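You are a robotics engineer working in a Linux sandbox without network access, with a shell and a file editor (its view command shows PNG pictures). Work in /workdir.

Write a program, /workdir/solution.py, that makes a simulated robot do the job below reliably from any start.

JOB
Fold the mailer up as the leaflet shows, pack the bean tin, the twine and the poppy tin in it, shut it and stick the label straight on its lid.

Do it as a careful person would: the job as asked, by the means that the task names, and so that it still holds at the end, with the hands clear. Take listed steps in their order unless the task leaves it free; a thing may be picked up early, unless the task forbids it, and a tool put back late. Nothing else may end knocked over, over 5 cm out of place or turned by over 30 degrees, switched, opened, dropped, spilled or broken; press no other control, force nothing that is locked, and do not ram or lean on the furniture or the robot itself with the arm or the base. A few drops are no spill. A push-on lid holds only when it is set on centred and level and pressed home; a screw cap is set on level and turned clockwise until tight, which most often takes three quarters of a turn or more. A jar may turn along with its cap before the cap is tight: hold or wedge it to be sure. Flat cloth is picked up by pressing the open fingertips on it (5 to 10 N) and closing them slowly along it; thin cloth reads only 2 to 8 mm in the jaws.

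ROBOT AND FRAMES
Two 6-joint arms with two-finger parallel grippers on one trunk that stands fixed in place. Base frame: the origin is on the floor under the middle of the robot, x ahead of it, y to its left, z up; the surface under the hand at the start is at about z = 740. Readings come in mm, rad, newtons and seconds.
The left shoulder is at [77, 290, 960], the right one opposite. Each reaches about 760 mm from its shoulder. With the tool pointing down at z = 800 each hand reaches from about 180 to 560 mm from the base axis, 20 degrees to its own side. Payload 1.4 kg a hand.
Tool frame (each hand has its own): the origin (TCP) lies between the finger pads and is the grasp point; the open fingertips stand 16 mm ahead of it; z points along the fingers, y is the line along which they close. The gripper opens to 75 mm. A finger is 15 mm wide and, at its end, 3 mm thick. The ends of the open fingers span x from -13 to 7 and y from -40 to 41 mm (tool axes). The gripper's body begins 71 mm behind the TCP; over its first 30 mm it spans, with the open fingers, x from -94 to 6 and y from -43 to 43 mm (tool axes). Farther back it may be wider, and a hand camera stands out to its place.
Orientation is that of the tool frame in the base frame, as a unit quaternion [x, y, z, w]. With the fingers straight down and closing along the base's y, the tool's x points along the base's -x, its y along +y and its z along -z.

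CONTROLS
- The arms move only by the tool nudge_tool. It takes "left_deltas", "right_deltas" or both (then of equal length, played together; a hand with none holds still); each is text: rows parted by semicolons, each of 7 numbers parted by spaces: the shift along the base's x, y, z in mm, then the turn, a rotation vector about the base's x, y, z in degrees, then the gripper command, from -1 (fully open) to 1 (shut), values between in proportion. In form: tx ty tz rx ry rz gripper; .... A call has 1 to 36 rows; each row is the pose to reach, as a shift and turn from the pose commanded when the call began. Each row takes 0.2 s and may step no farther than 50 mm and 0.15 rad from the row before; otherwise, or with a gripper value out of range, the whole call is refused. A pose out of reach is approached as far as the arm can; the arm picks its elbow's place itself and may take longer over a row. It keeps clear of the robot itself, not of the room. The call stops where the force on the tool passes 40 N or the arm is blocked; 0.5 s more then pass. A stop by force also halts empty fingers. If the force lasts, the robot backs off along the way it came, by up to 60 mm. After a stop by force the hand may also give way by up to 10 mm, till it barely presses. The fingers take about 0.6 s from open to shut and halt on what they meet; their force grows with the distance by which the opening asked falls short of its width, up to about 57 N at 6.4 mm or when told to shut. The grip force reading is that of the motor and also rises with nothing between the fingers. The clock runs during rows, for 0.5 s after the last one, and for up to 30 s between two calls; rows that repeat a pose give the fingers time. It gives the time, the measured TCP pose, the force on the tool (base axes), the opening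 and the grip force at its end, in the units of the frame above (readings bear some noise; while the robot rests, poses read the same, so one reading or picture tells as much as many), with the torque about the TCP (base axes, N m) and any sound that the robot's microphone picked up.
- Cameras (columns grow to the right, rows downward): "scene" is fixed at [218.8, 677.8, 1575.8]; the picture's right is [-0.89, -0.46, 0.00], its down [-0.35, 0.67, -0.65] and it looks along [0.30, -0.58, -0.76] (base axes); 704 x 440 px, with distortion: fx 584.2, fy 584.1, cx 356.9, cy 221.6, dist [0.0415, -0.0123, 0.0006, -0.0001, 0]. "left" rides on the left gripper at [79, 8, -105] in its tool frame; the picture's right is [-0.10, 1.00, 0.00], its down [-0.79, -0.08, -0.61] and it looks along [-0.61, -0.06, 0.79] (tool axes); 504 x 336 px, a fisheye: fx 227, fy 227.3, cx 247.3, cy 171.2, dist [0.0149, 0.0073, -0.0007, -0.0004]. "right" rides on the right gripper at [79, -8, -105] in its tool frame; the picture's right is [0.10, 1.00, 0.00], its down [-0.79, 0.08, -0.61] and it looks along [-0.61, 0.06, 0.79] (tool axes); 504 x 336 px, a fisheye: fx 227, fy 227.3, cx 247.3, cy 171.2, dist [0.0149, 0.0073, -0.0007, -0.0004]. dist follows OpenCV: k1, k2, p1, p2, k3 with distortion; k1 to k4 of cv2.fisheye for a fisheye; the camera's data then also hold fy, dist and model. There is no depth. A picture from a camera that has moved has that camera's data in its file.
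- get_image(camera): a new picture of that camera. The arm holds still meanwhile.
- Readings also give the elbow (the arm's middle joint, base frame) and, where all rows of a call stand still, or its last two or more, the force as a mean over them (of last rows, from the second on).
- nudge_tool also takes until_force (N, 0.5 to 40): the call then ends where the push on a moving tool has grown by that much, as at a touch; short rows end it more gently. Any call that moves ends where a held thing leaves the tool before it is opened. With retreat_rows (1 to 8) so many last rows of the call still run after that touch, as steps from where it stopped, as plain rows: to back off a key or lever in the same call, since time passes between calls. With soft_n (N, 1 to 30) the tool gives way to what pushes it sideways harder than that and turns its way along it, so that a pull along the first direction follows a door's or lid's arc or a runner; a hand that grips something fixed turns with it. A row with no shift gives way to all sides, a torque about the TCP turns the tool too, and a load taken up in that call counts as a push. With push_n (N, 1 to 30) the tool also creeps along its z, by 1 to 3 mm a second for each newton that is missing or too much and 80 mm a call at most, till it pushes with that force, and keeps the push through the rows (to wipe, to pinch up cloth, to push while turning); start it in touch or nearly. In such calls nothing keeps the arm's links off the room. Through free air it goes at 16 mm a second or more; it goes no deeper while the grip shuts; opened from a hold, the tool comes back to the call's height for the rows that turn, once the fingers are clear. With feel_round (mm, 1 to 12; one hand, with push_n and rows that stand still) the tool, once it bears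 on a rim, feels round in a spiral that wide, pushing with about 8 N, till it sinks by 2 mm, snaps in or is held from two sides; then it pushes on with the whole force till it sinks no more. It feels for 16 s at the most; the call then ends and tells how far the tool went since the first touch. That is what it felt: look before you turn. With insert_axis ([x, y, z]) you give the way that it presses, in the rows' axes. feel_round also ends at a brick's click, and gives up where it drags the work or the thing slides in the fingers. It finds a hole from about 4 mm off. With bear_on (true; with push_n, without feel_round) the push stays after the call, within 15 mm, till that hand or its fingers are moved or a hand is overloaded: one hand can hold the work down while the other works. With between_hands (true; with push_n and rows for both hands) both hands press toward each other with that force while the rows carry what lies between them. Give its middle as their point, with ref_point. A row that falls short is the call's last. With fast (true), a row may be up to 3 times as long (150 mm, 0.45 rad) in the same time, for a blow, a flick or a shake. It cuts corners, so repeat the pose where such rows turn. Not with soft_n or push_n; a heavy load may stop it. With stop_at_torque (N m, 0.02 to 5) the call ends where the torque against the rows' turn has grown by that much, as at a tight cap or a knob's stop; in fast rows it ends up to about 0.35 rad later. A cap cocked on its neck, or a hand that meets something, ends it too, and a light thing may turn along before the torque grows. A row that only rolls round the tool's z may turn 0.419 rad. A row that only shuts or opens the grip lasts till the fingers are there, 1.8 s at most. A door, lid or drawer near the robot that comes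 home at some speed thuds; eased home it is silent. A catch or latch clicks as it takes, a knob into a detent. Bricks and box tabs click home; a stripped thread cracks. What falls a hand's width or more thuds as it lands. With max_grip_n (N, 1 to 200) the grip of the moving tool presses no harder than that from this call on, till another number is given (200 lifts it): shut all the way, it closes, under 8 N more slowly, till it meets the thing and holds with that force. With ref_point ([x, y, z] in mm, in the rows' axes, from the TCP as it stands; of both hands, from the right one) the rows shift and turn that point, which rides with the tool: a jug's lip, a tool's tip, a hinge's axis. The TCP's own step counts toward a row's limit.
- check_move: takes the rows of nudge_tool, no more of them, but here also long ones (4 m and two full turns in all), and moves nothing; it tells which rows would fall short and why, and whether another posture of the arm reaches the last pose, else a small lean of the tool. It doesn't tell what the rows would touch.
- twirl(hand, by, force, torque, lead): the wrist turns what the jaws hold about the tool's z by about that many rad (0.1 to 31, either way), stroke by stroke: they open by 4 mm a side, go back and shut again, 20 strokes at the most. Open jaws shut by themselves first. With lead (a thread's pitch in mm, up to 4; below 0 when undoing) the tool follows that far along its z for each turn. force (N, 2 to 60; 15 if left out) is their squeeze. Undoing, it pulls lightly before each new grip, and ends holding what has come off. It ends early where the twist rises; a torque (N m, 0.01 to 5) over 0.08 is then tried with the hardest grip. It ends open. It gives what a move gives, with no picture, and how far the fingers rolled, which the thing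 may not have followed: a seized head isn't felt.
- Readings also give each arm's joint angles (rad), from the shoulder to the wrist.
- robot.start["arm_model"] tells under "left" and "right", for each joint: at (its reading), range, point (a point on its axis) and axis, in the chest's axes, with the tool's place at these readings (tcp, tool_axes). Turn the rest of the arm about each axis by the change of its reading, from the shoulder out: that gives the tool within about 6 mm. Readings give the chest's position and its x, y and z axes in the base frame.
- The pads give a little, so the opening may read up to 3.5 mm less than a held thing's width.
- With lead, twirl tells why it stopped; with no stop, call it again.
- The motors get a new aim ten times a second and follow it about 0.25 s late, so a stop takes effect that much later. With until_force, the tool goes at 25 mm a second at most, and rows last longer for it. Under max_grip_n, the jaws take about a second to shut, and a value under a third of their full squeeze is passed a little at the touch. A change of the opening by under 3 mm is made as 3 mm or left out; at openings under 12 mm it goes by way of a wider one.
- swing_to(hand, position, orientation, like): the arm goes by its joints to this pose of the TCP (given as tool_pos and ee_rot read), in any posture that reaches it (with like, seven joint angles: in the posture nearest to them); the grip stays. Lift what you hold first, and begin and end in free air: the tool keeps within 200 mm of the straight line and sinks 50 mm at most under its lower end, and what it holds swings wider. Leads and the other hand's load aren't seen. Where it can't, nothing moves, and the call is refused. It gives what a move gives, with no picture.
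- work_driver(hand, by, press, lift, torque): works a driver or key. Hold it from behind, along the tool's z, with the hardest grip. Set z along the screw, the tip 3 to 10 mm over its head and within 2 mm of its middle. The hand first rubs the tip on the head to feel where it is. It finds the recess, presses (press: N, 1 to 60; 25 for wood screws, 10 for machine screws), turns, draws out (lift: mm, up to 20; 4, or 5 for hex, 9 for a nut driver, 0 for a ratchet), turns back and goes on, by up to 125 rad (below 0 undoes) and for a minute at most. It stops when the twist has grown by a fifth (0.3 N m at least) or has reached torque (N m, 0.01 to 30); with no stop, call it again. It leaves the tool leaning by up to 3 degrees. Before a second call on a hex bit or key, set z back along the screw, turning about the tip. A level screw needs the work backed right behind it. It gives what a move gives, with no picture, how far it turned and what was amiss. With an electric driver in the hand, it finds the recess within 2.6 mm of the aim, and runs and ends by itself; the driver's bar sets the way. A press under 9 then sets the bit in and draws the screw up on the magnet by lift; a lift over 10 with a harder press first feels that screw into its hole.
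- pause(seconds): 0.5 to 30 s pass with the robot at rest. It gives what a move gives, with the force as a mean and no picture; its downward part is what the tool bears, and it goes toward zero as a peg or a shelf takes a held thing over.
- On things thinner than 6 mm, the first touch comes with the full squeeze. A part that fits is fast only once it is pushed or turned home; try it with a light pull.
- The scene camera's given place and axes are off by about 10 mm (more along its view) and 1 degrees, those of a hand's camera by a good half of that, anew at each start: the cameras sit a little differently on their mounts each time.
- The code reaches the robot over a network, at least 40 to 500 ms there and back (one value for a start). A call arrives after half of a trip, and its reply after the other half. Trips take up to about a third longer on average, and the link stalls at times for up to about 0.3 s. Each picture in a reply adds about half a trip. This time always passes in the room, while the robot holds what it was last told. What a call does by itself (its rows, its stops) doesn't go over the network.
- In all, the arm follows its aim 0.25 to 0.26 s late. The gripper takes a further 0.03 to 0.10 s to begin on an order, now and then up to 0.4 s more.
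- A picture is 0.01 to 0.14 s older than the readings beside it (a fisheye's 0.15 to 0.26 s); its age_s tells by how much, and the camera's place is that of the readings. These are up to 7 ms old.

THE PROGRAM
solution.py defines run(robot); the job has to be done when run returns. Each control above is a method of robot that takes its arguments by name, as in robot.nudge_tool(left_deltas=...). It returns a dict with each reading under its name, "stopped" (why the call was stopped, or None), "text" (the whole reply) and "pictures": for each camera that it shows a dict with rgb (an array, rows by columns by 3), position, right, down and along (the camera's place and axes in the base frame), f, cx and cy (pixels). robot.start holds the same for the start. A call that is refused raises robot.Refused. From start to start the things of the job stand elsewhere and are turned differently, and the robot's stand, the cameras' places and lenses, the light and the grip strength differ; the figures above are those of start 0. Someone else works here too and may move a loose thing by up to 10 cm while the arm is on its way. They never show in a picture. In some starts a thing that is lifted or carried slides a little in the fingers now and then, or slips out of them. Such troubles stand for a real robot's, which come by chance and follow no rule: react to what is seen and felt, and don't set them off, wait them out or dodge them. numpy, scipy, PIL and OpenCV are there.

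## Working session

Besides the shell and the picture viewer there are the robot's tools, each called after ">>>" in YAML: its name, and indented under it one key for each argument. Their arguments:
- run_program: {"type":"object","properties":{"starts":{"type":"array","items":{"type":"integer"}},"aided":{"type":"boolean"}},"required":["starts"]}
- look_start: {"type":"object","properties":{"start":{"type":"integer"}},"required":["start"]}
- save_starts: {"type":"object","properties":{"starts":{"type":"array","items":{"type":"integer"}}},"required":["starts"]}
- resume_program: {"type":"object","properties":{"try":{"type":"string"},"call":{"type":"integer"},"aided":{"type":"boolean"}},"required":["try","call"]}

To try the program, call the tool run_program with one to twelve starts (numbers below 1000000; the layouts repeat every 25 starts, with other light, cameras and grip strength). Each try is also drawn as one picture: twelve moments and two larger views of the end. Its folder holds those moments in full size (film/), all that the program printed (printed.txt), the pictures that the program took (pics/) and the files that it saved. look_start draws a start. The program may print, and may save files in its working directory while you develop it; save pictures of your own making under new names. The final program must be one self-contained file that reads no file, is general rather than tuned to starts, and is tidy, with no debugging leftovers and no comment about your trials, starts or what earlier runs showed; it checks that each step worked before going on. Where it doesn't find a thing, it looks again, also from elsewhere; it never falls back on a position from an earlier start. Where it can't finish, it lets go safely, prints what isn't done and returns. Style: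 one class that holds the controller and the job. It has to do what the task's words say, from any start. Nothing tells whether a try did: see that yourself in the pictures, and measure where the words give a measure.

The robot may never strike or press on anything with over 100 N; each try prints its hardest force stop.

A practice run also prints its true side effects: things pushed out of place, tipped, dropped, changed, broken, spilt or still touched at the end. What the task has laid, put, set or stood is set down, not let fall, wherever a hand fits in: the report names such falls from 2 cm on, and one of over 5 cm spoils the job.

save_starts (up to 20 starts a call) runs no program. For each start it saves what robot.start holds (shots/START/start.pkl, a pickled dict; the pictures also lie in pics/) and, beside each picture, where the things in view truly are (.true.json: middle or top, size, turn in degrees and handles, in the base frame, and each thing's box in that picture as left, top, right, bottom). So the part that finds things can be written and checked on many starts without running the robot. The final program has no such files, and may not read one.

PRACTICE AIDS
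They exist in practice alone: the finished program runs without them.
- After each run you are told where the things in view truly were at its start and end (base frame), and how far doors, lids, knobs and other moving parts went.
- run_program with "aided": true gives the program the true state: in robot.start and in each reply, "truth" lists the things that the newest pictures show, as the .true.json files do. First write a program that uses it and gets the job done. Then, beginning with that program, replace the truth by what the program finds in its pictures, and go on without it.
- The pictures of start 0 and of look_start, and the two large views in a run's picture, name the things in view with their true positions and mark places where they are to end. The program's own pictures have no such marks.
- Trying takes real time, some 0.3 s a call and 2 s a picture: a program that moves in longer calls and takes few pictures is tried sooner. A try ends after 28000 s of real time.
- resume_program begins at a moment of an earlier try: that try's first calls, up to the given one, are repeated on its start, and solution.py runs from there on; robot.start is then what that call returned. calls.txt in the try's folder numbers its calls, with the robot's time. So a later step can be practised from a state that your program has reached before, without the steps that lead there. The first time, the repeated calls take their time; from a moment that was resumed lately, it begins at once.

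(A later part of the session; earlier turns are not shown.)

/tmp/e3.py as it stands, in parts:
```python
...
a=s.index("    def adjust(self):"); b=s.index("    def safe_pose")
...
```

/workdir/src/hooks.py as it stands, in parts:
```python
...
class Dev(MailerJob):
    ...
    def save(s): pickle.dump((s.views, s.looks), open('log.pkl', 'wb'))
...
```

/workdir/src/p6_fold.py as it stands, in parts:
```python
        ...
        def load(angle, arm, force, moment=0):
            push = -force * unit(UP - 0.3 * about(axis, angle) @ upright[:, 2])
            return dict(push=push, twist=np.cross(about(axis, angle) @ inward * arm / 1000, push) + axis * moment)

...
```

```bash
cd /workdir; cat src/p5_goods.py
```

```text
    # ------------------------------------------------------------ finding the goods and the label

    def spot(self, view, name):
        """The best match for a thing in a picture, or None."""
        mask, sure = colour_of(view, name)
        if name == 'twine':
            card = np.zeros(mask.shape, np.uint8)
            lines = sight_lines(view, np.c_[columns, rows])
            card[rows, columns] = np.isfinite(depths(panel_frames(self.state), view.eye, lines)).any(0)
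            mask &= cv2.dilate(card, np.ones((9, 9), np.uint8)) == 0
        fits = []
        for contour in blobs(mask, sure & mask):
            fit = fit_shape(view, contour, GOODS.get(name, LABEL))
            x, y, _ = fit.place
            sides = (150, 580) if name == 'label' else (self.table.right - 60, 330)
            if self.table.near - 30 < x < self.table.far + 70 * (y < -200) and sides[0] < y < sides[1]:
                fits.append(fit)
        return min(fits, key=lambda fit: fit.miss, default=None)

    def search(self, name, tolerance=14):
        """Look for a thing with the scene camera, then from above its side of the table; False if it is not found."""
        hand = 'left' if name == 'label' else 'right'
        best = self.spot(self.see('scene'), name)
        for place in sorted(OVERLOOKS, key=lambda place: abs(place[0] - best.place[0]) if best else 0):
            if best is None or best.miss > 3.3:
                seen = self.spot(self.overlook(hand, *place), name)
                best = min(filter(None, (best, seen)), key=lambda fit: fit.miss, default=None)
        if best is None or best.miss > tolerance:
            return False
        self.things[name] = best
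        return True

    def find(self, name):
        if not self.search(name):
            raise RuntimeError(f'the {name} is not found')

    def footprint(self, name, margin=0):
        thing, shape = self.things[name], GOODS.get(name, FEEDER)
        corners = cv2.convexHull(np.float32(shape[:, :2]))[:, 0]
        corners = corners * (1 + margin / np.abs(corners).max(0))
        return corners @ yawed(thing.yaw)[:2, :2].T + thing.place[:2]

    def distance_map(self, without, outlines=()):
        """For each place on the table, the distance to the mailer, the other goods and these outlines."""
        return distances([*panel_outlines(self.state), *outlines,
                          *(self.footprint(name) for name in self.things if name != without)])

    # ------------------------------------------------------------ handling the goods

    def grasp(self, name, pitches, shift=0):
        """Tool axes for taking a thing across its width, or None if it is out of reach or hemmed in."""
        thing, panels = self.things[name], panel_outlines(self.state)
        others = [np.float32(self.footprint(other)) for other in self.things if other != name]
        others += [np.float32(outline[:, :2]) for outline in panels if outline[:, 2].max() > TABLE + 25]
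        open_lid = [corner[:2].tolist() for outline in panels for corner in outline if corner[2] > TABLE + 100]
        for pitch in pitches:
            choices = []
            for yaw in range(-105, 106, 15) if name == 'twine' else (thing.yaw - 180, thing.yaw, thing.yaw + 180):
                turn = yawed(yaw) @ leaning((pitch, 0, 0))
                tip = thing.place + shift + 4 * UP
                margin = min(reach_margin('right', tip - turn[:, 2] * back, turn) for back in (0, 110))
                corners = tip + (HAND_CORNERS - TIP) @ turn.T
                shadow = cv2.convexHull(np.float32(corners[:, :2]))
                room = min([99, *(-cv2.pointPolygonTest(other, (tip + turn[:, 1] * k)[:2].tolist(), True)
                                  for other in others for k in (-37, 37)),
                            *(-cv2.pointPolygonTest(shadow, corner, True) - 10 for corner in open_lid)])
                if margin > 0.04 and room > 5 and corners[:, 0].min() > TRUNK_FRONT + 10:
                    choices.append((min(margin, 0.4) + min(room, 30) / 100, yaw, turn))
            if choices:
                return max(choices)[2]
        return None

    def drag_pose(self, name):
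        """Tool axes with which the shut fingertips reach the top of a thing."""
        return reaching('right', [self.things[name].place + 8 * UP], 90)[1]

    def hover(self, name, pitches):
        """Stand over a thing till the hand's camera confirms its place; gives the grasp, if there is one."""
        for _ in range(5):
            before, grasp = self.things[name], self.grasp(name, pitches)
            turn = self.drag_pose(name) if grasp is None else grasp
            self.travel('right', before.place + 25 * UP - 100 * turn[:, 2], turn, FULL_GAP)
            seen = self.spot(self.see('right'), name)
            if seen is None or seen.miss > 8:
                self.rise('right', 220)
                self.find(name)
                continue
            self.things[name] = seen
            turned = name != 'twine' and abs(wrapped(seen.yaw - before.yaw, 180)) >= 12
            if np.linalg.norm(seen.place - before.place) < 12 and not turned:
                return self.grasp(name, pitches)
        raise RuntimeError(f'the {name} does not show clearly')

    def free_places(self, name, outlines, cost):
        """Places within easy reach where a thing is clear of all else, the best first and 20 mm apart."""
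        points = map_points()
        x, y = points[..., 0], points[..., 1]
        reach = np.linalg.norm(points[..., :2] - shoulder('right')[:2], axis=-1)
        allowed = ((reach > 250) & (reach < 528) & (y < -60) & (y > self.table.right + 40)
                   & (x > max(self.table.near + 45, 290)) & (x < self.table.far - 50))
        crowding = np.maximum(0, 48 - self.distance_map(name, outlines))
        costs = np.where(allowed, cost(points) + 30 * crowding, np.inf)
        while np.isfinite(costs).any():
            best = points.reshape(-1, 3)[costs.argmin()]
            costs[np.linalg.norm(points - best, axis=-1) < 20] = np.inf
            yield best

    def way_nearer(self, name):
        """A free place where a thing can be taken, even if it stops short, and whether the way there is open."""
        def crowding(points):
            passing = [on_map(free, (start + (points - start) * part) @ [1, 1j, 0]) for part in np.linspace(0.25, 1, 7)]
            return np.maximum(0, 42 - np.min(passing, axis=0))

        def cost(points):
            return (np.linalg.norm(points - [430, -320, TABLE], axis=-1) + 0.5 * np.linalg.norm(points - start, axis=-1)
                    + 6 * crowding(points))

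        def handy(goal):
            return all(self.grasp(name, CLEARING_PITCHES, goal - start - short * unit(goal - start)) is not None
                       for short in (20, 0))

        start, free = self.things[name].place, self.distance_map(name)
        goals = list(self.free_places(name, [], cost))[:30]
        goal = next(filter(handy, goals), goals[0])
        return goal, handy(goal) and crowding(goal) < 7

    def draw_nearer(self, name):
        """Slide a thing to a free place nearer by with the fingertips on its top."""
        start, turn = self.things[name].place, self.drag_pose(name)
        goal, top = self.way_nearer(name)[0], GOODS[name][:, 2].max() * UP
        touch = level(heading(start - shoulder('right'))) * (-14 if name == 'twine' else 0) + top
        self.travel('right', start + touch + 25 * UP - 45 * turn[:, 2], turn, 0)
        self.glide('right', dict(tip=start + touch + 12 * UP), dict(tip=start + touch, pace=4))
        self.slide('right', goal + touch, turn, 9)
        self.rise('right', 90)
        self.things[name].place = goal

    def holding(self):
        return 40 < self.opening('right') < 60

    def pick(self, name, pitches):
        """Take a thing by its sides and lift it."""
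        for _ in range(7):
            turn = self.hover(name, pitches)
            if turn is None:
                self.draw_nearer(name)
                continue
            tip = self.things[name].place + 4 * UP
            self.glide('right', dict(tip=tip + 45 * UP, turn=turn, pace=20), dict(tip=tip + 22 * UP, pace=6), {})
            drift = (self.pose('right')[0] - self.arms['right'].goal[0]) * [0.6, 0.6, 0]
            self.glide('right', dict(tip=tip - drift, pace=4), dict(gap=0, rows=6), max_grip_n=22)
            if self.holding():
                self.glide('right', dict(tip=tip + 38 * UP))
            if self.holding():
                self.carried = name, turn
                return
            self.glide('right', dict(gap=FULL_GAP, rows=4), dict(tip=tip + 60 * UP), max_grip_n=200)
        raise RuntimeError(f'the {name} cannot be picked up')

    def set_aside(self, outlines=()):
        """Set the thing in the hand down at a free place; False if it is lost on the way and had to be found again."""
        (name, turn), self.carried = self.carried, None
        goal = next(self.free_places(name, outlines, lambda points: np.linalg.norm(points - ASIDE, axis=-1)))
        above = np.r_[goal[:2], self.arms['right'].goal[0][2]]
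        self.glide('right', dict(tip=above, turn=yawed(-heading(turn[:, 2])) @ turn, pace=20))
        if self.holding():
            self.glide('right', dict(tip=goal + 12 * UP, pace=6), dict(tip=goal + 2 * UP, pace=3),
                       dict(load=-2 * UP, rows=2))
            self.things[name] = Record(place=goal, yaw=0)
        lost = not self.holding()
        self.glide('right', dict(gap=68, rows=4), dict(load=NO_PUSH), dict(tip=goal + 60 * UP, pace=15), max_grip_n=200)
        if lost:
            self.rise('right', 220)
            self.find(name)
        return not lost

    def clear_away(self, outlines):
        """Set the goods that lie within these outlines, or awkwardly, down beside them.

        What has to be slid nearer goes first while its way is open; set down, the others would bar it.
        """
        def order(name):
            early = self.grasp(name, CLEARING_PITCHES) is None and self.way_nearer(name)[1]
            return not early, np.linalg.norm(self.things[name].place - shoulder('right'))

        zone, settled = drawn(outlines), []
        for _ in range(8):
            in_the_way = [name for name in GOODS if name not in settled
                          and ((drawn([self.footprint(name, 4)]) & zone).any() or self.grasp(name, [12]) is None)]
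            if not in_the_way:
                return
            name = min(in_the_way, key=order)
            self.pick(name, CLEARING_PITCHES)
            settled += [name] * self.set_aside(outlines)
        raise RuntimeError('the goods cannot be cleared away')
```

```bash
cd /workdir; cat src/p7_pack.py; cat src/p9_end.py; cat src/p3a_tables.py
```

```text
    # ------------------------------------------------------------ packing

    def in_mailer(self, name):
        origin, axes = self.site('left')
        return bool(np.all(np.abs(axes.T @ (self.things[name].place - origin))[:2] < (WALL_X, WALL_Y)))

    def put_in(self, name):
        """Set a thing down in its place in the mailer; if it is lost on the way, find where it lies."""
        hand, (pitch, yaw, gap, way) = 'right', PACKING[name]
        path = [step(np.array(at, float), pitched(tilt) @ yawed(yaw) @ leaning((pitch, 0, 0)), pace=5)
                for *at, tilt in way]
        beside, first, last, turn = (-55, 210, 120), path[0]['at'], path[-1]['at'], path[0]['lean']

        def past_the_rim():
            return not self.holding() or np.linalg.norm(self.where(hand) - first) < 11

        def enter(attempt):
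            if attempt:
                self.move(hand, step((-25, first[1], 115), pace=15))
            self.fly(hand, beside, turn)
            if self.holding():
                self.look('left')
            if self.holding():
                self.fly(hand, (-25, first[1], 115), turn)
                self.move(hand, step((*first[:2], 95), pace=12), step(first, pace=8), wait(2))

        self.pick(name, [pitch])
        self.rise(hand, 110)
        self.until(f'the {name} does not go into the mailer', past_the_rim, enter)
        if self.holding():
            self.move(hand, *path[1:], step(push=(0, 0, -2), rows=3))
        arrived, over_it = self.holding(), np.all(np.abs(self.where(hand)[:2]) < (WALL_X, WALL_Y))
        self.carried = None
        if over_it:
            self.move(hand, step(gap=gap, rows=4), step(push=NO_PUSH), step(self.where(hand) - 40 * turn[:, 2], pace=8),
                      step(last - 135 * turn[:, 2], pace=20), max_grip_n=200)
            self.fly(hand, beside, turn)
            self.things[name] = Record(place=self.waypoint(hand, last)['tip'], yaw=0)
        if not arrived and not self.search(name, 6 if over_it else 14) and not over_it:
            raise RuntimeError(f'the {name} is lost')

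    def pack(self):
        for name in GOODS:
            self.until(f'the {name} is not in the mailer', lambda: self.in_mailer(name), lambda _: self.put_in(name), 5)

    # ------------------------------------------------------------ wings, tuck flap and lid

    def on_lid(self, name, **angles):
        """Turn and shift of a part of the lid, with the other creases as they stand."""
        return panel(name, **{'back': self.angle('back'), 'lid': self.angle('lid'), **angles})

    def fold_wing(self, hand):
        """Sweep the wing round with one finger, then pinch it flat on the lid."""
        def against(angle, radius, gap, push, off):
            turn, shift = self.on_lid('wing', wing=angle)
            lean = [np.interp(angle, [25, 110], ends) for ends in ((5, 0), (60, 72), (-85, -90))]
            return step(turn @ [LID_X + 56, 87.2 + radius, -off] + shift, lean, gap=gap, finger=-gap / 2,
                        push=push * turn[:, 2])

        turn, shift = self.on_lid('lid')
        flat, beside, lean = turn @ [190, 50, 3] + shift, ((0, 250, 160), (10, 40, -75)), (5, 60, -85)
        self.fly(hand, *beside, FULL_GAP)
        self.fly(hand, (90, 185, 130), lean, finger=-37.5)
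        self.move(hand, against(0, 48, FULL_GAP, 0, 25), *dwelling(3, (against(*values) for values in WING_SWEEP)))
        self.move(hand, step(flat, gap=15, push=NO_PUSH, rows=4), step(gap=0, rows=4), max_grip_n=20)
        self.move(hand, step(flat - [12, 0, 0], gap=60, rows=4), step(flat + [-15, 60, 0], pace=12),
                  step(flat + [-15, 130, 20], lean, pace=20), step(*beside, pace=30), max_grip_n=200)
        self.fly(hand, *HIGH_VIEW)
        self.expect({hand + ' wing': 93})

    def fold_wings(self):
        def act(hand):
            self.hold_front_wall(OTHER[hand], -35, WING_ROOM)
            self.fold_wing(hand)
            self.release_front_wall({hand + ' wing': (0, 110), 'lid': (-15, 25)})

        self.look('right')
        for hand in HANDS:
            self.until(f'the {hand} wing is not in', lambda: self.angle(hand + ' wing') > 76, lambda _: act(hand))

    def fold_tuck(self, hand='left'):
        """Pinch the flap from above and turn it down toward the robot."""
        def gripping(angle, out=0, press=4):
            lid = np.interp(angle, [65, 102], [self.angle('lid'), -14])
            turn = pitched(self.angle('back') + lid + angle - 90) @ leaning((0, 35, -90))
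            flap, shift = self.on_lid('tuck', lid=lid, tuck=angle)
            return step(flap @ [TUCK_X + 30, 15, 0] + shift - out * turn[:, 2], turn, push=-press * UP,
                        twist=np.cross(-0.03 * flap[:, 0], -press * UP))

        start = max(0, self.angle('tuck'))
        self.fly(hand, (-20, 220, 290), (10, 45, -85), 45)
        self.move(hand, {**gripping(start, 70, 0), 'pace': 25}, gripping(start, 0, 0), step(gap=0, rows=5),
                  max_grip_n=20)
        self.move(hand, *dwelling(3, (gripping(angle) for angle in (start, 20, 45, 70, 90, 102) if angle >= start)))
        self.move(hand, wait(5), gripping(80, 0, 3), gripping(65, 0, 2), gripping(58, 0, 0), step(gap=45, rows=3),
                  {**gripping(58, 80, 0), 'pace': 20}, max_grip_n=200)
        self.expect({'tuck': 54})
        self.look(hand, HIGH_VIEW, {'tuck': (0, 90), 'lid': (-15, 25)})

    def swing_lid_shut(self, hand='left', y=-14):
        """Steer the flap inside the front wall, one finger on it and one behind the lid; then press the lid home."""
        def tool(pitch):
            return pitched(pitch) @ leaning((0, 25, -90))

        def straddling(lid, tuck, radius, gap, pitch, on_flap, on_lid=0, off=1.5):
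            (flap, shift), cover = self.on_lid('tuck', lid=lid, tuck=tuck), self.on_lid('lid', lid=lid)[0]
            return step(flap @ [TUCK_X + radius, y, -off] + shift, tool(pitch), gap=gap, finger=-gap / 2,
                        push=on_flap * (flap[:, 2] if tuck > 90 else -cover[:, 0]) + on_lid * cover[:, 2])

        def pressing(lid, radius, gap, pitch, push):
            cover, shift = self.on_lid('lid', lid=lid)
            return step(cover @ [LID_X + radius, y, -1.5] + shift, tool(pitch), gap=gap, finger=gap / 2,
                        push=push * cover[:, 2], rows=3)

        lid, tuck = self.angle('lid'), self.angle('tuck')
        pitch, upright = max(12, 0.55 * lid), lid < 28
        if not upright:
            self.fly(OTHER[hand], (80, 200, 110), (0, 55, 0), 0)
            self.move(OTHER[hand], step((84, 110, 66), (-3, 56, 0), pace=20), step((84, 16, 58)),
                      step((WALL_X + 9, 16, 58), pace=3))
        self.fly(hand, (-30, 120, 280), (10, 35, -85), 64)
        self.move(hand, {**straddling(lid, tuck, 42, 64, pitch + 3, 0, off=45), 'pace': 25},
                  straddling(lid, tuck, 42, 64, pitch, 0, off=8))
        self.arms[hand].extra, first, lid = np.zeros(3), lid, min(lid + 4, 42)
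        for values in ((first, tuck + 8, 42, 64, pitch, 1), (lid, max(90, tuck), 42, 62, pitch, 1.8),
                       (lid, 106, 44, 54, pitch, 2.2),
                       (lid, 118, 46, 44, pitch, 2, 0.7), (lid, 135, 46, 33, pitch, 1, 0.5),
                       (lid, 135, 46, 33, pitch, 1, 0.5),
                       (lid + 4, 114, 44, 44, pitch + 2, 1.5, 0.7)):
            self.insist(hand, straddling(*values))
        for values in (one for one in LID_SWING if one[0] > lid + 8):
            self.insist(hand, straddling(*values))
            if upright and 40 < values[0] < 60:
                self.state[:2] -= LID_DRAG / 2 * level(self.angle('yaw'))[:2]
        for values in LID_PRESS:
            self.move(hand, pressing(*values), wait(3))
        self.move(hand, wait(10), *(pressing(angle, 90, FULL_GAP, 3, 0) for angle in (90, 80, 55)))
        self.rise(hand, 200)
        if not upright:
            self.move(OTHER[hand], step((85, 16, 58)), step((85, 130, 80), pace=20), step((40, 230, 140), pace=30))
        self.expect({'lid': 90, 'tuck': 90, 'left wing': 90, 'right wing': 90})
        self.look(hand, HIGH_VIEW, {'lid': (10, 92), 'tuck': (50, 110)})

    def shut(self):
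        self.fly('right', (-70, 270, 170), (10, 20, -75))
        self.look('left')
        self.until('the tuck flap is not folded', lambda: self.angle('tuck') > 42, lambda _: self.fold_tuck())
        self.until('the lid does not stay shut', lambda: self.angle('lid') > 75, lambda _: self.swing_lid_shut(), 5)

    # ------------------------------------------------------------ the job

    def stages(self):
        return [('making room', self.prepare), ('breaking the creases', self.break_creases),
                ('the front wall', self.raise_front_wall), ('the back wall', self.raise_back_wall),
                ('the ears', self.fold_ears), ('the right wall', self.roll_right_wall),
                ('the left wall', self.roll_left_wall),
                ('packing', self.pack), ('the wings', self.fold_wings), ('shutting the lid', self.shut),
                ('laying the label', self.stick_label), ('pressing the label on', self.press_label)]

    def withdraw(self):
        """Set down what is carried, open both hands and take them up."""
        self.holder = None
        for hand in HANDS:
            try:
                if hand == 'right' and self.carried and self.holding():
                    self.rise(hand, 130)
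                    self.set_aside()
                self.glide(hand, dict(load=NO_PUSH, rows=2), dict(gap=max(self.opening(hand), 40), rows=4),
                           max_grip_n=200)
                self.rise(hand, 200)
            except (RuntimeError, self.robot.Refused) as trouble:
                print(f'The {hand} hand could not withdraw: {trouble}')
        self.carried = None

    def take_stock(self):
        """After a setback, see how the mailer stands now."""
        self.fly('left', *HIGH_VIEW)
        self.look('right', HIGH_VIEW, {'front': (0, 100), 'back': (0, 100)})

    def carry_out(self, name, stage):
        """Run a stage, and after a setback once more; False if it stays undone."""
        for attempt in range(2):
            try:
                if attempt and stage != self.prepare:
                    self.take_stock()
                stage()
                return True
            except (RuntimeError, ValueError, self.robot.Refused) as trouble:
                print(f'Setback in {name}: {trouble}.')
                self.withdraw()
        return False

    def work(self):
        stages = self.stages()
        while stages and self.carry_out(*stages[0]):
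            del stages[0]
        if stages:
            print(f'Not done: {", ".join(name for name, _ in stages)}.')


def run(robot):
    MailerJob(robot).work()
# ---------------------------------------------------------------- paths of the fingertips

# What the right hand passes low over, beside the blank.
HAND_ROOM = [(-140, 0), (-140, -185), (-65, -185), (-65, -292), (65, -292), (65, -200), (420, -175), (420, 0)]
# What the left hand sweeps below the top of the label feeder, in each part of the work.
FLAT_ROOM = [(-140, 0), (-140, 285), (70, 285), (70, 220), (330, 220), (330, 0)]
EAR_ROOM, ROLL_ROOM, WING_ROOM = oblong(-130, 200, 0, 315), oblong(-130, 90, 0, 360), oblong(-10, 90, 0, 260)
# Gripping a flat panel between its edge and its face: (the hand's tilt, where the load bears, the jaws' travel).
PRISE_STEPS = (-3.3, 0, 0), (-2.6, 10, 5), (-2.1, 15, 10), (-1.6, 20, 14), (-1, 20, 18), (-0.3, 20, 22)
# Back wall: (angle, distance behind the card, lean), then (angle, radius, distance, lean, push, drag to the crease).
BACK_SWEEP = ((20, 27, (30, 65, 0)), (40, 25, (25, 68, 10)), (60, 20, (15, 68, 15)), (80, 16, (10, 62, 10)),
              (100, 13, (8, 50, 0)), (120, 7, (0, 35, 0)))
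BACK_PRESS = ((130, 170, 7, (-5, 25, 0), 1, 1), (135, 120, 6, (-6, 22, 0), 1.4, 1.4),
              (136, 80, 6, (-6, 22, 0), 2.2, 2.2),
              (138, 58, 5, (-6, 22, 0), 3, 2), (152, 58, 4, (-3, 18, 0), 5), (165, 58, 3, (0, 12, 0), 7),
              (172, 58, 2, (0, 12, 0), 11))
BACK_RELEASE = ((165, 58, 3, (0, 12, 0), 2), (138, 70, 8, (-6, 22, 0), 0), (120, 130, 10, (-8, 35, 0), 0),
                (100, 200, 16, (5, 50, 0), 0), (80, 230, 25, (10, 55, 0), 0))
# Ears: (angle, distance behind the card, lean).
EAR_SWEEP = {'front': ((0, 6, (20, 15, -90)), (30, 9, (20, 30, -90)), (60, 11, (12, 40, -85)), (90, 10, (8, 42, -80)),
                       (120, 9, (6, 42, -80)), (145, 8, (5, 38, -80)), (160, 8, (5, 30, -80))),
             'back': ((0, 10, (0, 45, 10)), (30, 8, (0, 47, 25)), (60, 7, (10, 45, 35)), (90, 6, (20, 45, 40)),
                      (120, 4, (25, 48, 40)), (145, 5, (30, 45, 40)), (167, 5, (35, 42, 40)))}
# Side walls: (outer, top and inner crease, radius on the inner wall, lean, gap, push, drag).
ROLL_X = -12
ROLL_PATH = ((65, 5, 28, 15, 55, 30, 0.5, 0), (88, 8, 30, 15, 55, 60, 1, 0), (90, 20, 32, 15, 55, 70, 4),
             (90, 40, 34, 15, 55, 70, 5), (90, 60, 36, 17, 55, 70, 5), (90, 78, 40, 23, 48, 65, 4),
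             (90, 84, 55, 31, 32, 48, 3), (90, 88, 70, 39, 14, 33, 2), (90, 88, 82, 45, 5, 26, 1))
RIDGE_LEAN = 15, 20, -50
# A strip that is bent already: (outer crease, radius on the outer wall, lean, gap, push).
STRADDLE_PATH = ((60, 55, 52, 75, 1), (75, 52, 45, 75, 1.5), (90, 48, 35, 75, 2), (90, 42, 20, 60, 2),
                 (90, 36, 10, 45, 1.5),
                 (90, 32, 5, 26, 1))
ROLLED = {'outer': 89.7, 'top': 82, 'inner': 98, 'front_ear': 89.6, 'back_ear': 89.6}

# Clearing the goods away: the hand's pitches to try, and where they are best set down.
CLEARING_PITCHES, ASIDE = (16, 23, 30), np.array([560, -380, TABLE])
# Goods: the hand's pitch and heading, the gap that frees the thing, and the way down into the mailer (place, tilt).
# The twine shoves the bean tin against the back wall, which leaves room for the tuck flap.
PACKING = {'bean tin': (16, -90, 55, ((12, 32, 57, 20), (23, 32, 26, 20), (27, 32, 14, 20))),
           'twine': (15, 0, 64, ((-18, 28, 55, 0), (-31, 28, 30, 0), (-30, 28, 9, 0), (-18, 28, 10, 5), (-6, 28, 10, 7),
                                 (-6, 28, 10, 7), (-13, 28, 4, 2))),
           'poppy tin': (20, 0, 57, ((-13, -42, 55, 0), (-10, -42, 15, 0), (-9, -42, 3, 0)))}
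# Wings: (angle, radius, gap, push, distance behind the card).
WING_SWEEP = ((0, 50, 75, 1.5, 6), (25, 50, 75, 1.5, 6), (50, 50, 75, 1.5, 5), (75, 50, 75, 1.5, 3),
              (100, 48, 75, 1.5, 3), (120, 46, 70, 1.5, 3), (140, 44, 50, 1, 2))
# Lid between the fingers: (lid, tuck flap, radius on the flap, gap, tool pitch, push on the flap, push on the lid).
LID_SWING = ((36, 112, 43, 44, 20, 2, 1.6), (45, 113, 42, 44, 25, 2.2, 2), (53, 114, 42, 44, 29, 2.3, 2.2),
             (60, 114, 41, 44, 33, 2.3, 2.2), (66, 112, 39, 44, 36, 2.2, 2.2))
LID_DRAG = 14       # how far an upright lid draws the mailer along
# Lid under the back finger: (lid, radius, gap, tool pitch, push).
LID_PRESS = ((73, 80, 44, 22, 4), (77, 80, 60, 12, 4.5), (82, 81, 75, 6, 4.5), (88, 83, 75, 3, 4.5),
             (90, 85, 75, 3, 7), (90, 85, 75, 3, 12))
# Label: the corner's way ahead, toward the label's middle and up. A shallower pull would drag the feeder along.
PEEL = ((3, 1, 10), (3, 4, 20), (6, 9, 32), (12, 15, 45), (20, 22, 60), (22, 30, 80), (22, 40, 110))
CORNER = np.array([14 - LABEL_LENGTH / 2, LABEL_WIDTH / 2 - 11, 0])
LID_HEIGHT = 75


def label_arc(angle, corner):
    """The held corner of a label that slopes at this angle, with its far edge in place on the lid."""
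    return np.array([46 - 77 * np.cos(np.radians(angle)), CORNER[1] * corner,
                     LID_HEIGHT + 2 + 77 * np.sin(np.radians(angle))])
```

```bash
cd /workdir; ls runs/119_start5003 runs/119_start5003/film; cat runs/119_start5003/printed.txt; sed -n '505,560p' runs/119_start5003/calls.txt | cut -c1-260
```

```text
runs/119_start5003:
calls.txt
film
film.png
pics
printed.txt
solution.py

runs/119_start5003/film:
00_0s.png
01_74s.png
02_135s.png
03_196s.png
04_337s.png
05_462s.png
06_548s.png
07_666s.png
08_782s.png
09_841s.png
10_915s.png
11_1010s.png
Setback in packing: the left hand cannot reach [ 815. -126. 1123.].
Setback in packing: the left hand cannot reach [ 815. -126. 1123.].
Not done: packing, the wings, shutting the lid, laying the label, pressing the label on.
505 972.0 s get_image
506 972.1 s get_image
507 972.2 s get_image
508 975.6 s nudge_tool
509 978.4 s nudge_tool
510 980.0 s nudge_tool
511 981.8 s nudge_tool
512 982.5 s nudge_tool
513 984.6 s nudge_tool
514 985.6 s nudge_tool
515 986.4 s nudge_tool
516 987.1 s nudge_tool
517 987.9 s nudge_tool
518 988.7 s nudge_tool
519 992.3 s nudge_tool
520 998.1 s nudge_tool
521 1000.7 s nudge_tool
522 1002.5 s nudge_tool
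523 1004.4 s nudge_tool
524 1006.2 s nudge_tool
525 1007.2 s nudge_tool
526 1009.0 s nudge_tool
527 1010.0 s nudge_tool
```

```bash
cd /workdir; sed -n '440,530p' runs/119_start5003/calls.txt | cut -c1-200 | tr '\n' ';'; echo; ls runs/119_start5003/pics | grep png | tail -30 | tr '\n' ' '; cat runs/119_start5003/pics/546_left.json
```

```text
440 855.7 s nudge_tool;441 859.3 s nudge_tool;442 862.6 s nudge_tool;443 862.7 s get_image;444 862.8 s get_image;445 862.9 s get_image;446 866.7 s nudge_tool;447 868.6 s nudge_tool;448 870.4 s nudge_tool;449 872.6 s nudge_tool;450 874.4 s nudge_tool;451 875.6 s nudge_tool;452 876.7 s nudge_tool;453 877.9 s nudge_tool;454 879.3 s nudge_tool;455 880.9 s nudge_tool;456 882.6 s nudge_tool;457 884.0 s nudge_tool;458 886.6 s nudge_tool;459 888.8 s nudge_tool;460 890.6 s nudge_tool;461 893.3 s nudge_tool;462 895.5 s nudge_tool;463 897.3 s nudge_tool;464 899.1 s nudge_tool;465 900.8 s nudge_tool;466 902.6 s nudge_tool;467 904.2 s nudge_tool;468 907.4 s nudge_tool;469 909.1 s nudge_tool;470 910.9 s nudge_tool;471 912.5 s nudge_tool;472 914.3 s nudge_tool;473 914.3 s get_image;474 914.4 s get_image;475 914.5 s get_image;476 918.0 s nudge_tool;477 918.1 s get_image;478 922.1 s nudge_tool;479 922.2 s get_image;480 923.8 s nudge_tool;481 926.4 s nudge_tool;482 927.5 s nudge_tool;483 931.0 s nudge_tool;484 932.2 s nudge_tool;485 933.4 s nudge_tool;486 934.5 s nudge_tool;487 936.3 s nudge_tool;488 939.9 s nudge_tool;489 940.0 s get_image;490 943.7 s nudge_tool;491 943.7 s get_image;492 945.2 s nudge_tool;493 947.8 s nudge_tool;494 948.9 s nudge_tool;495 952.3 s nudge_tool;496 954.1 s nudge_tool;497 957.5 s nudge_tool;498 957.5 s get_image;499 960.1 s nudge_tool;500 964.9 s nudge_tool;501 966.2 s nudge_tool;502 967.6 s nudge_tool;503 971.0 s nudge_tool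;504 972.0 s nudge_tool;505 972.0 s get_image;506 972.1 s get_image;507 972.2 s get_image;508 975.6 s nudge_tool;509 978.4 s nudge_tool;510 980.0 s nudge_tool;511 981.8 s nudge_tool;512 982.5 s nudge_tool;513 984.6 s nudge_tool;514 985.6 s nudge_tool;515 986.4 s nudge_tool;516 987.1 s nudge_tool;517 987.9 s nudge_tool;518 988.7 s nudge_tool;519 992.3 s nudge_tool;520 998.1 s nudge_tool;521 1000.7 s nudge_tool;522 1002.5 s nudge_tool;523 1004.4 s nudge_tool;524 1006.2 s nudge_tool;525 1007.2 s nudge_tool;526 1009.0 s nudge_tool;527 1010.0 s nudge_tool;
410_scene.png 418_right.png 419_left.png 420_scene.png 427_right.png 428_left.png 429_scene.png 435_right.png 436_left.png 437_scene.png 465_left.png 466_right.png 467_scene.png 473_left.png 474_right.png 475_scene.png 482_left.png 483_right.png 484_scene.png 513_right.png 514_left.png 515_scene.png 517_right.png 519_right.png 529_right.png 531_right.png 538_right.png 546_left.png 547_right.png 548_scene.png {"position": [342.1, 294.1, 1047.5], "right": [0.9829, 0.1506, 0.1058], "down": [-0.0473, -0.3492, 0.9359], "along": [0.1779, -0.9249, -0.3361], "f": 227.0, "cx": 247.3, "cy": 171.2, "fy": 227.3, "dist": [0.0149, 0.0073, -0.0007, -0.0004], "model": "fisheye", "age_s": 0.231}
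```

```bash
cd /workdir; cat src/p3_control.py
```

```text
# ---------------------------------------------------------------- the controller and the job

def step(at=None, lean=None, **more):
    """A waypoint in the mailer's frame, with y outward on the moving hand's side; see MailerJob.waypoint."""
    return dict(at=at, lean=lean, **more)


def wait(rows):
    return step(rows=rows)


def dwelling(rows, steps):
    """These steps with a wait after each, in which the soft arm catches up."""
    return [part for one in steps for part in (one, wait(rows))]


# Stances (fingertips, lean) from which a hand's camera sees the mailer.
LOW_VIEW = (-15, 175, 170), (8, 8, -75)
HIGH_VIEW = (-30, 205, 235), (8, 28, -75)
FRONT_VIEW = (-70, 150, 235), (15, 15, -40)
LABEL_VIEW = (25, 65, 185), (0, 33, -90)
# Places (ahead, outward) from which a hand's camera overlooks its own side of the table.
OVERLOOKS = (300, 300), (480, 300), (390, 420)
UNKNOWNS = {'left': np.arange(42), 'right': np.arange(42, 84), 'scene': np.arange(84, 90)}


class MailerJob:
    """Drives both arms, follows the mailer and the goods by sight, and does the job stage by stage."""

    def __init__(self, robot):
        self.robot = robot
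        self.reading = robot.start
        self.random = np.random.default_rng(1)
        self.casts = {}
        self.clicks = 0
        self.reviving = False
        self.sights = []
        self.guess = np.zeros(90)
        self.guess_size = np.r_[ERROR_SIZES, ERROR_SIZES, [15] * 3, [0.025] * 3]
        self.calibration = self.guess.copy()
        self.state = flat_state(0, 0, 0)
        self.locked = {}
        self.holder = self.carried = None
        self.table = self.work_x = self.work_y = self.hold_x = None
        self.things = {}
        self.arms = {}
        for hand in HANDS:
            self.arms[hand] = Record(lag=FRICTION_LAG, bias=FRICTION_BIAS, trails=[], lean=(0, 0, 0), gap=FULL_GAP,
                                     astray=True, extra=np.zeros(3))
            self.take_over(hand)

    # ------------------------------------------------------------ readings

    def read_pose(self, hand):
        return (np.array(self.reading[hand + '_tool_pos'], float),
                Rotation.from_quat(self.reading[hand + '_ee_rot']).as_matrix())

    def read_joints(self, hand):
        """The joint angles, and for each the way it last moved (it trails its command)."""
        joints = inverse(hand, *self.read_pose(hand))[0]
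        return joints, np.tanh((inverse(hand, *self.arms[hand].sent)[0] - joints) / 0.008)

    def errors(self, hand):
        return self.calibration[UNKNOWNS[hand]]

    def pose(self, hand):
        """Where the fingertips are, and the tool's axes."""
        return true_pose(hand, self.errors(hand), *self.read_joints(hand))

    def opening(self, hand):
        return self.reading[hand + '_opening']

    def take_over(self, hand):
        """Go on from where the arm stands."""
        arm = self.arms[hand]
        arm.sent = self.read_pose(hand)
        arm.joints, arm.motion, arm.load = self.read_joints(hand)[0], np.zeros(6), np.zeros(6)
        arm.goal = self.pose(hand)

    def anchor(self, hand, turned=False):
        """Make the place where the fingertips have come to rest their goal."""
        arm = self.arms[hand]
        tip, turn = self.pose(hand)
        arm.goal = tip, turn if turned else arm.goal[1]
        arm.joints = self.solve(hand, *arm.goal, arm.motion)

    # ------------------------------------------------------------ moving

    def solve(self, hand, tip, turn, motion):
        """Joint readings at which the fingertips really have this pose."""
        turn = within_reach(hand, tip, turn)
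        aim, aim_turn = tip - turn @ TIP, turn
        for _ in range(3):
            got, got_turn = true_pose(hand, self.errors(hand), inverse(hand, aim, aim_turn)[0], motion)
            aim, aim_turn = aim + (tip - turn @ TIP) - (got - got_turn @ TIP), turn @ got_turn.T @ aim_turn
        tip = aim + aim_turn @ TIP
        turn = within_reach(hand, tip, aim_turn)
        joints, margin = inverse(hand, tip - turn @ TIP, turn)
        if margin < -0.3:
            raise RuntimeError(f'the {hand} hand cannot reach {np.round(tip)}')
        return joints

    def play(self, hand, plan, **options):
        """Run through (joints, gap, load), commanding ahead by the joints' friction and their give under load."""
        arm, rows = self.arms[hand], []
        for joints, gap, load in plan:
            arm.motion = np.clip(arm.motion + (joints - arm.joints) / 0.002, -1, 1)
            arm.joints, arm.gap, arm.load = joints, gap, load
            ahead = joints + arm.bias + arm.motion * arm.lag + tip_jacobian(hand, joints) @ load / STIFFNESS
            pose = clear_of_trunk(*forward(hand, np.clip(ahead, JOINT_LOW + 0.01, JOINT_HIGH - 0.01)))
            rows.append((*pose, 1 - 2 * gap / FULL_GAP))
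        for _ in range(12):
            if not rows:
                return True
            rows = short_rows(arm.sent, rows)
            batch, rows = rows[:36], rows[36:]
            deltas = ';'.join(' '.join(f'{value:.2f}' for value in (
                *(place - arm.sent[0]), *np.degrees(rotvec(turn @ arm.sent[1].T)), grip))
                              for place, turn, grip in batch)
            self.reading = self.robot.nudge_tool(**{hand + '_deltas': deltas}, **options)
            stopped, text = self.reading['stopped'], self.reading['text']
            self.clicks += text.count('click')
            poses, arm.sent = [arm.sent, *batch], batch[-1][:2]
            slipped = re.search(r'row (\d+).*left the tool', text)
            short = re.search(r'out of reach.*?row (\d+).*?short by ([\d.]+) mm', text)
            if stopped:
                arm.sent, arm.astray = self.read_pose(hand), True
                self.press_again(OTHER[hand])
                if not slipped:
                    break
                rows = batch[int(slipped[1]) - 1:] + rows
            elif short:
                row, arm.astray = int(short[1]), True
                arm.sent = short_of(*poses[row - 1:row + 1], float(short[2]))
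                rows = batch[row:] + rows
        sent = arm.sent
        self.take_over(hand)
        arm.sent = sent
        return False

    def press_again(self, hand):
        """A stop of either hand makes both go slack."""
        arm = self.arms[hand]
        arm.sent, arm.astray = self.read_pose(hand), True
        if arm.load.any() and not self.reviving:
            self.reviving = True
            self.play(hand, [(arm.joints, arm.gap, arm.load * share) for share in (0.5, 1)])
            self.reviving = False

    def glide(self, hand, *waypoints, **options):
        """Straight lines through waypoints in the room.

        Each may give: tip, turn, gap, load (force and torque to press with), pace (mm a row) and least rows.
        """
        arm, plan = self.arms[hand], []
        pose, gap, load, joints, motion = arm.goal, arm.gap, arm.load, arm.joints, arm.motion
        for point in waypoints:
            goal = np.array(point.get('tip', pose[0]), float), point.get('turn', pose[1])
            gap, new_load = point.get('gap', gap), np.r_[point.get('load', load), 0, 0, 0][:6]
            count = max(int(strides(pose, goal, point.get('pace', 10), 0.1)) + 1, point.get('rows', 1))
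            for k, part in enumerate(between(pose, goal, count), 1):
                before, joints = joints, self.solve(hand, *part, motion)
                motion = np.clip(motion + (joints - before) / 0.002, -1, 1)
                plan.append((joints, gap, load + (new_load - load) * k / count))
            pose, load = goal, new_load
        arm.goal = pose
        return self.play(hand, plan, **options)

    def sweep(self, hand, joints, gap=None):
        """Through free air, evenly in all joints."""
        arm = self.arms[hand]
        poses = [forward(hand, part) for part in np.linspace(arm.joints, joints, 11)]
        count = int(10 * max(strides(a, b, 40, 0.12) for a, b in zip(poses, poses[1:]))) + 1
        arm.goal = true_pose(hand, self.errors(hand), joints, np.zeros(6))
        return self.play(hand, [(part, arm.gap if gap is None else gap, np.zeros(6))
                                for part in [*np.linspace(arm.joints, joints, count + 1)[1:], joints]])

    def swing(self, hand, place, turn):
        """Let the robot itself plan the way; this also makes its commanded pose known."""
        like = np.insert(inverse(hand, place, turn)[0], 2, 0)
        self.reading = self.robot.swing_to(hand=hand, position=place.tolist(), like=like.tolist(),
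                                           orientation=Rotation.from_matrix(turn).as_quat().tolist())
        self.take_over(hand)
        if not self.reading['stopped']:
            self.arms[hand].sent = place, turn
        self.arms[hand].astray = False

    def travel(self, hand, tip, turn, gap=None):
        if self.arms[hand].astray:
            place, axes = self.read_pose(hand)
            with suppress(self.robot.Refused):
                self.swing(hand, place + (25 if place[2] < 940 else -25) * UP, axes)
        return self.sweep(hand, self.solve(hand, np.asarray(tip, float), turn, np.zeros(6)), gap)

    def slide(self, hand, end, turn, press):
        """Draw what the fingertips are on along the table, pushing harder for as long as they lag."""
        way, push = unit(end - self.arms[hand].goal[0]), 0.35 * press
        self.glide(hand, dict(load=-press * UP, rows=3))
        for _ in range(4):
            self.glide(hand, dict(load=push * way - press * UP), dict(tip=end, turn=turn, pace=12), {})
            lag = (end - self.pose(hand)[0]) @ way
            if lag < 6:
                break
            push += min(2, 0.07 * lag)
        self.anchor(hand)

    def park(self, hand):
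        self.travel(hand, [270, 430 * SIDE[hand], 985], leaning((0, 0, 0)))

    def spread_arms(self):
        """Swing both arms out of the scene camera's view of the table."""
        for hand in HANDS:
            outward = 112 * SIDE[hand]
            self.travel(hand, shoulder(hand) + 280 * level(outward) + 25 * UP, yawed(outward) @ leaning((0, 0, 0)))

    # ------------------------------------------------------------ moving about the mailer

    def site(self, hand):
        """Origin and axes of the mailer's frame; for the right hand it is mirrored."""
        return np.r_[self.state[:2], TABLE + CARD / 2], yawed(self.state[5]) * [1, SIDE[hand], 1]

    def waypoint(self, hand, at=None, lean=None, push=None, twist=NO_PUSH, finger=0, **more):
        """A step as a waypoint in the room.

        `at` is where the middle of the fingertips is to be, or with `finger`, the point
        that far along the closing line; `push` and `twist` are what the hand presses with.
        """
        arm, side = self.arms[hand], SIDE[hand]
        origin, axes = self.site(hand)
        if lean is not None:
            arm.lean = lean
        more['turn'] = axes @ leaning(arm.lean) * [1, side, 1]
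        if at is not None:
            more['tip'] = origin + axes @ at - more['turn'][:, 1] * side * finger
        if push is not None:
            more['load'] = np.r_[axes @ push, side * axes @ twist]
        return more

    def move(self, hand, *steps, **options):
        return self.glide(hand, *(self.waypoint(hand, **one) for one in steps), **options)

    def fly(self, hand, at, lean, gap=None, finger=0):
        point = self.waypoint(hand, at, lean, finger=finger)
        return self.travel(hand, point['tip'], point['turn'], gap)

    def insist(self, hand, one):
        """A step with the extra push (4 N at most) that the lag in the steps before has asked for."""
        arm = self.arms[hand]
        point = self.waypoint(hand, **one)
        point['load'] = point['load'] + np.r_[arm.extra, 0, 0, 0]
        self.glide(hand, point, {})
        slopes = tip_jacobian(hand, arm.joints)[:, :3]
        give = 1000 * slopes.T @ (slopes / STIFFNESS[:, None]) + 1.5 * np.eye(3)
        lag = arm.goal[0] - self.pose(hand)[0]
        extra = arm.extra + 0.7 * np.linalg.solve(give, unit(lag) * max(0, np.linalg.norm(lag) - 2))
        arm.extra = unit(extra) * min(4, np.linalg.norm(extra))

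    def where(self, hand):
        """The fingertips in the mailer's frame."""
        origin, axes = self.site(hand)
        return axes.T @ (self.pose(hand)[0] - origin)

    def rise(self, hand, height):
        """Stop pressing and go up, drawing back as far as the arm's reach demands."""
        tip, turn = self.arms[hand].goal
        top, back = np.r_[tip[:2], max(tip[2], TABLE + height)], level(heading(shoulder(hand) - tip))
        top = max((top + back * k for k in range(0, 130, 10)),
                  key=lambda place: min(0, reach_margin(hand, place, turn)))
        self.glide(hand, dict(load=NO_PUSH), dict(tip=top, pace=25))

    def bear_down(self, hand, force):
        """Press down and stay so; friction in the joints may trip the force stop, then press less."""
        for less in (0, 3, 6):
            if self.move(hand, step(push=(0, 0, less - force), rows=3)):
                return

    def hold_down(self, hand, at, lean, force, gap, height):
        self.fly(hand, (*at, height), lean, gap)
        self.move(hand, step((*at, 12), pace=20), step((*at, 3), pace=4))
        self.bear_down(hand, force)

    def until(self, what, done, act, tries=3):
        """Act till `done` holds."""
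        for attempt in range(tries):
            if done():
                return
            act(attempt)
        if not done():
            raise RuntimeError(what)
```

```bash
cd /workdir; python3 - <<'E'
from PIL import Image, ImageDraw
d='runs/119_start5003/pics/'
names=['515_scene','548_scene','517_right','519_right','529_right','531_right','538_right','547_right']
W=Image.new('RGB',(1512,440+672))
for i,n in enumerate(names):
    im=Image.open(d+n+'.png').convert('RGB')
    ImageDraw.Draw(im).text((4,4),n,fill=(255,0,0))
    if i<2: W.paste(im,(i*704,0))
    else: W.paste(im,((i-2)%3*504,440+(i-2)//3*336))
W.save('/tmp/a.png')
E
for n in 517 519 529 531 538; do python3 -c "
import json;d=json.load(open('runs/119_start5003/pics/${n}_right.json'));print($n,d['position'],d['along'])"; done
```

```text
517 [365.7, -288.6, 955.9] [0.7944, 0.0718, -0.6031]
519 [512.7, -299.4, 984.9] [-0.0683, 0.6049, -0.7933]
529 [296.9, -362.2, 955.7] [0.7605, 0.2342, -0.6057]
531 [509.2, -312.2, 986.7] [-0.051, 0.5958, -0.8015]
538 [301.4, -368.3, 955.1] [0.744, 0.2768, -0.6081]
```

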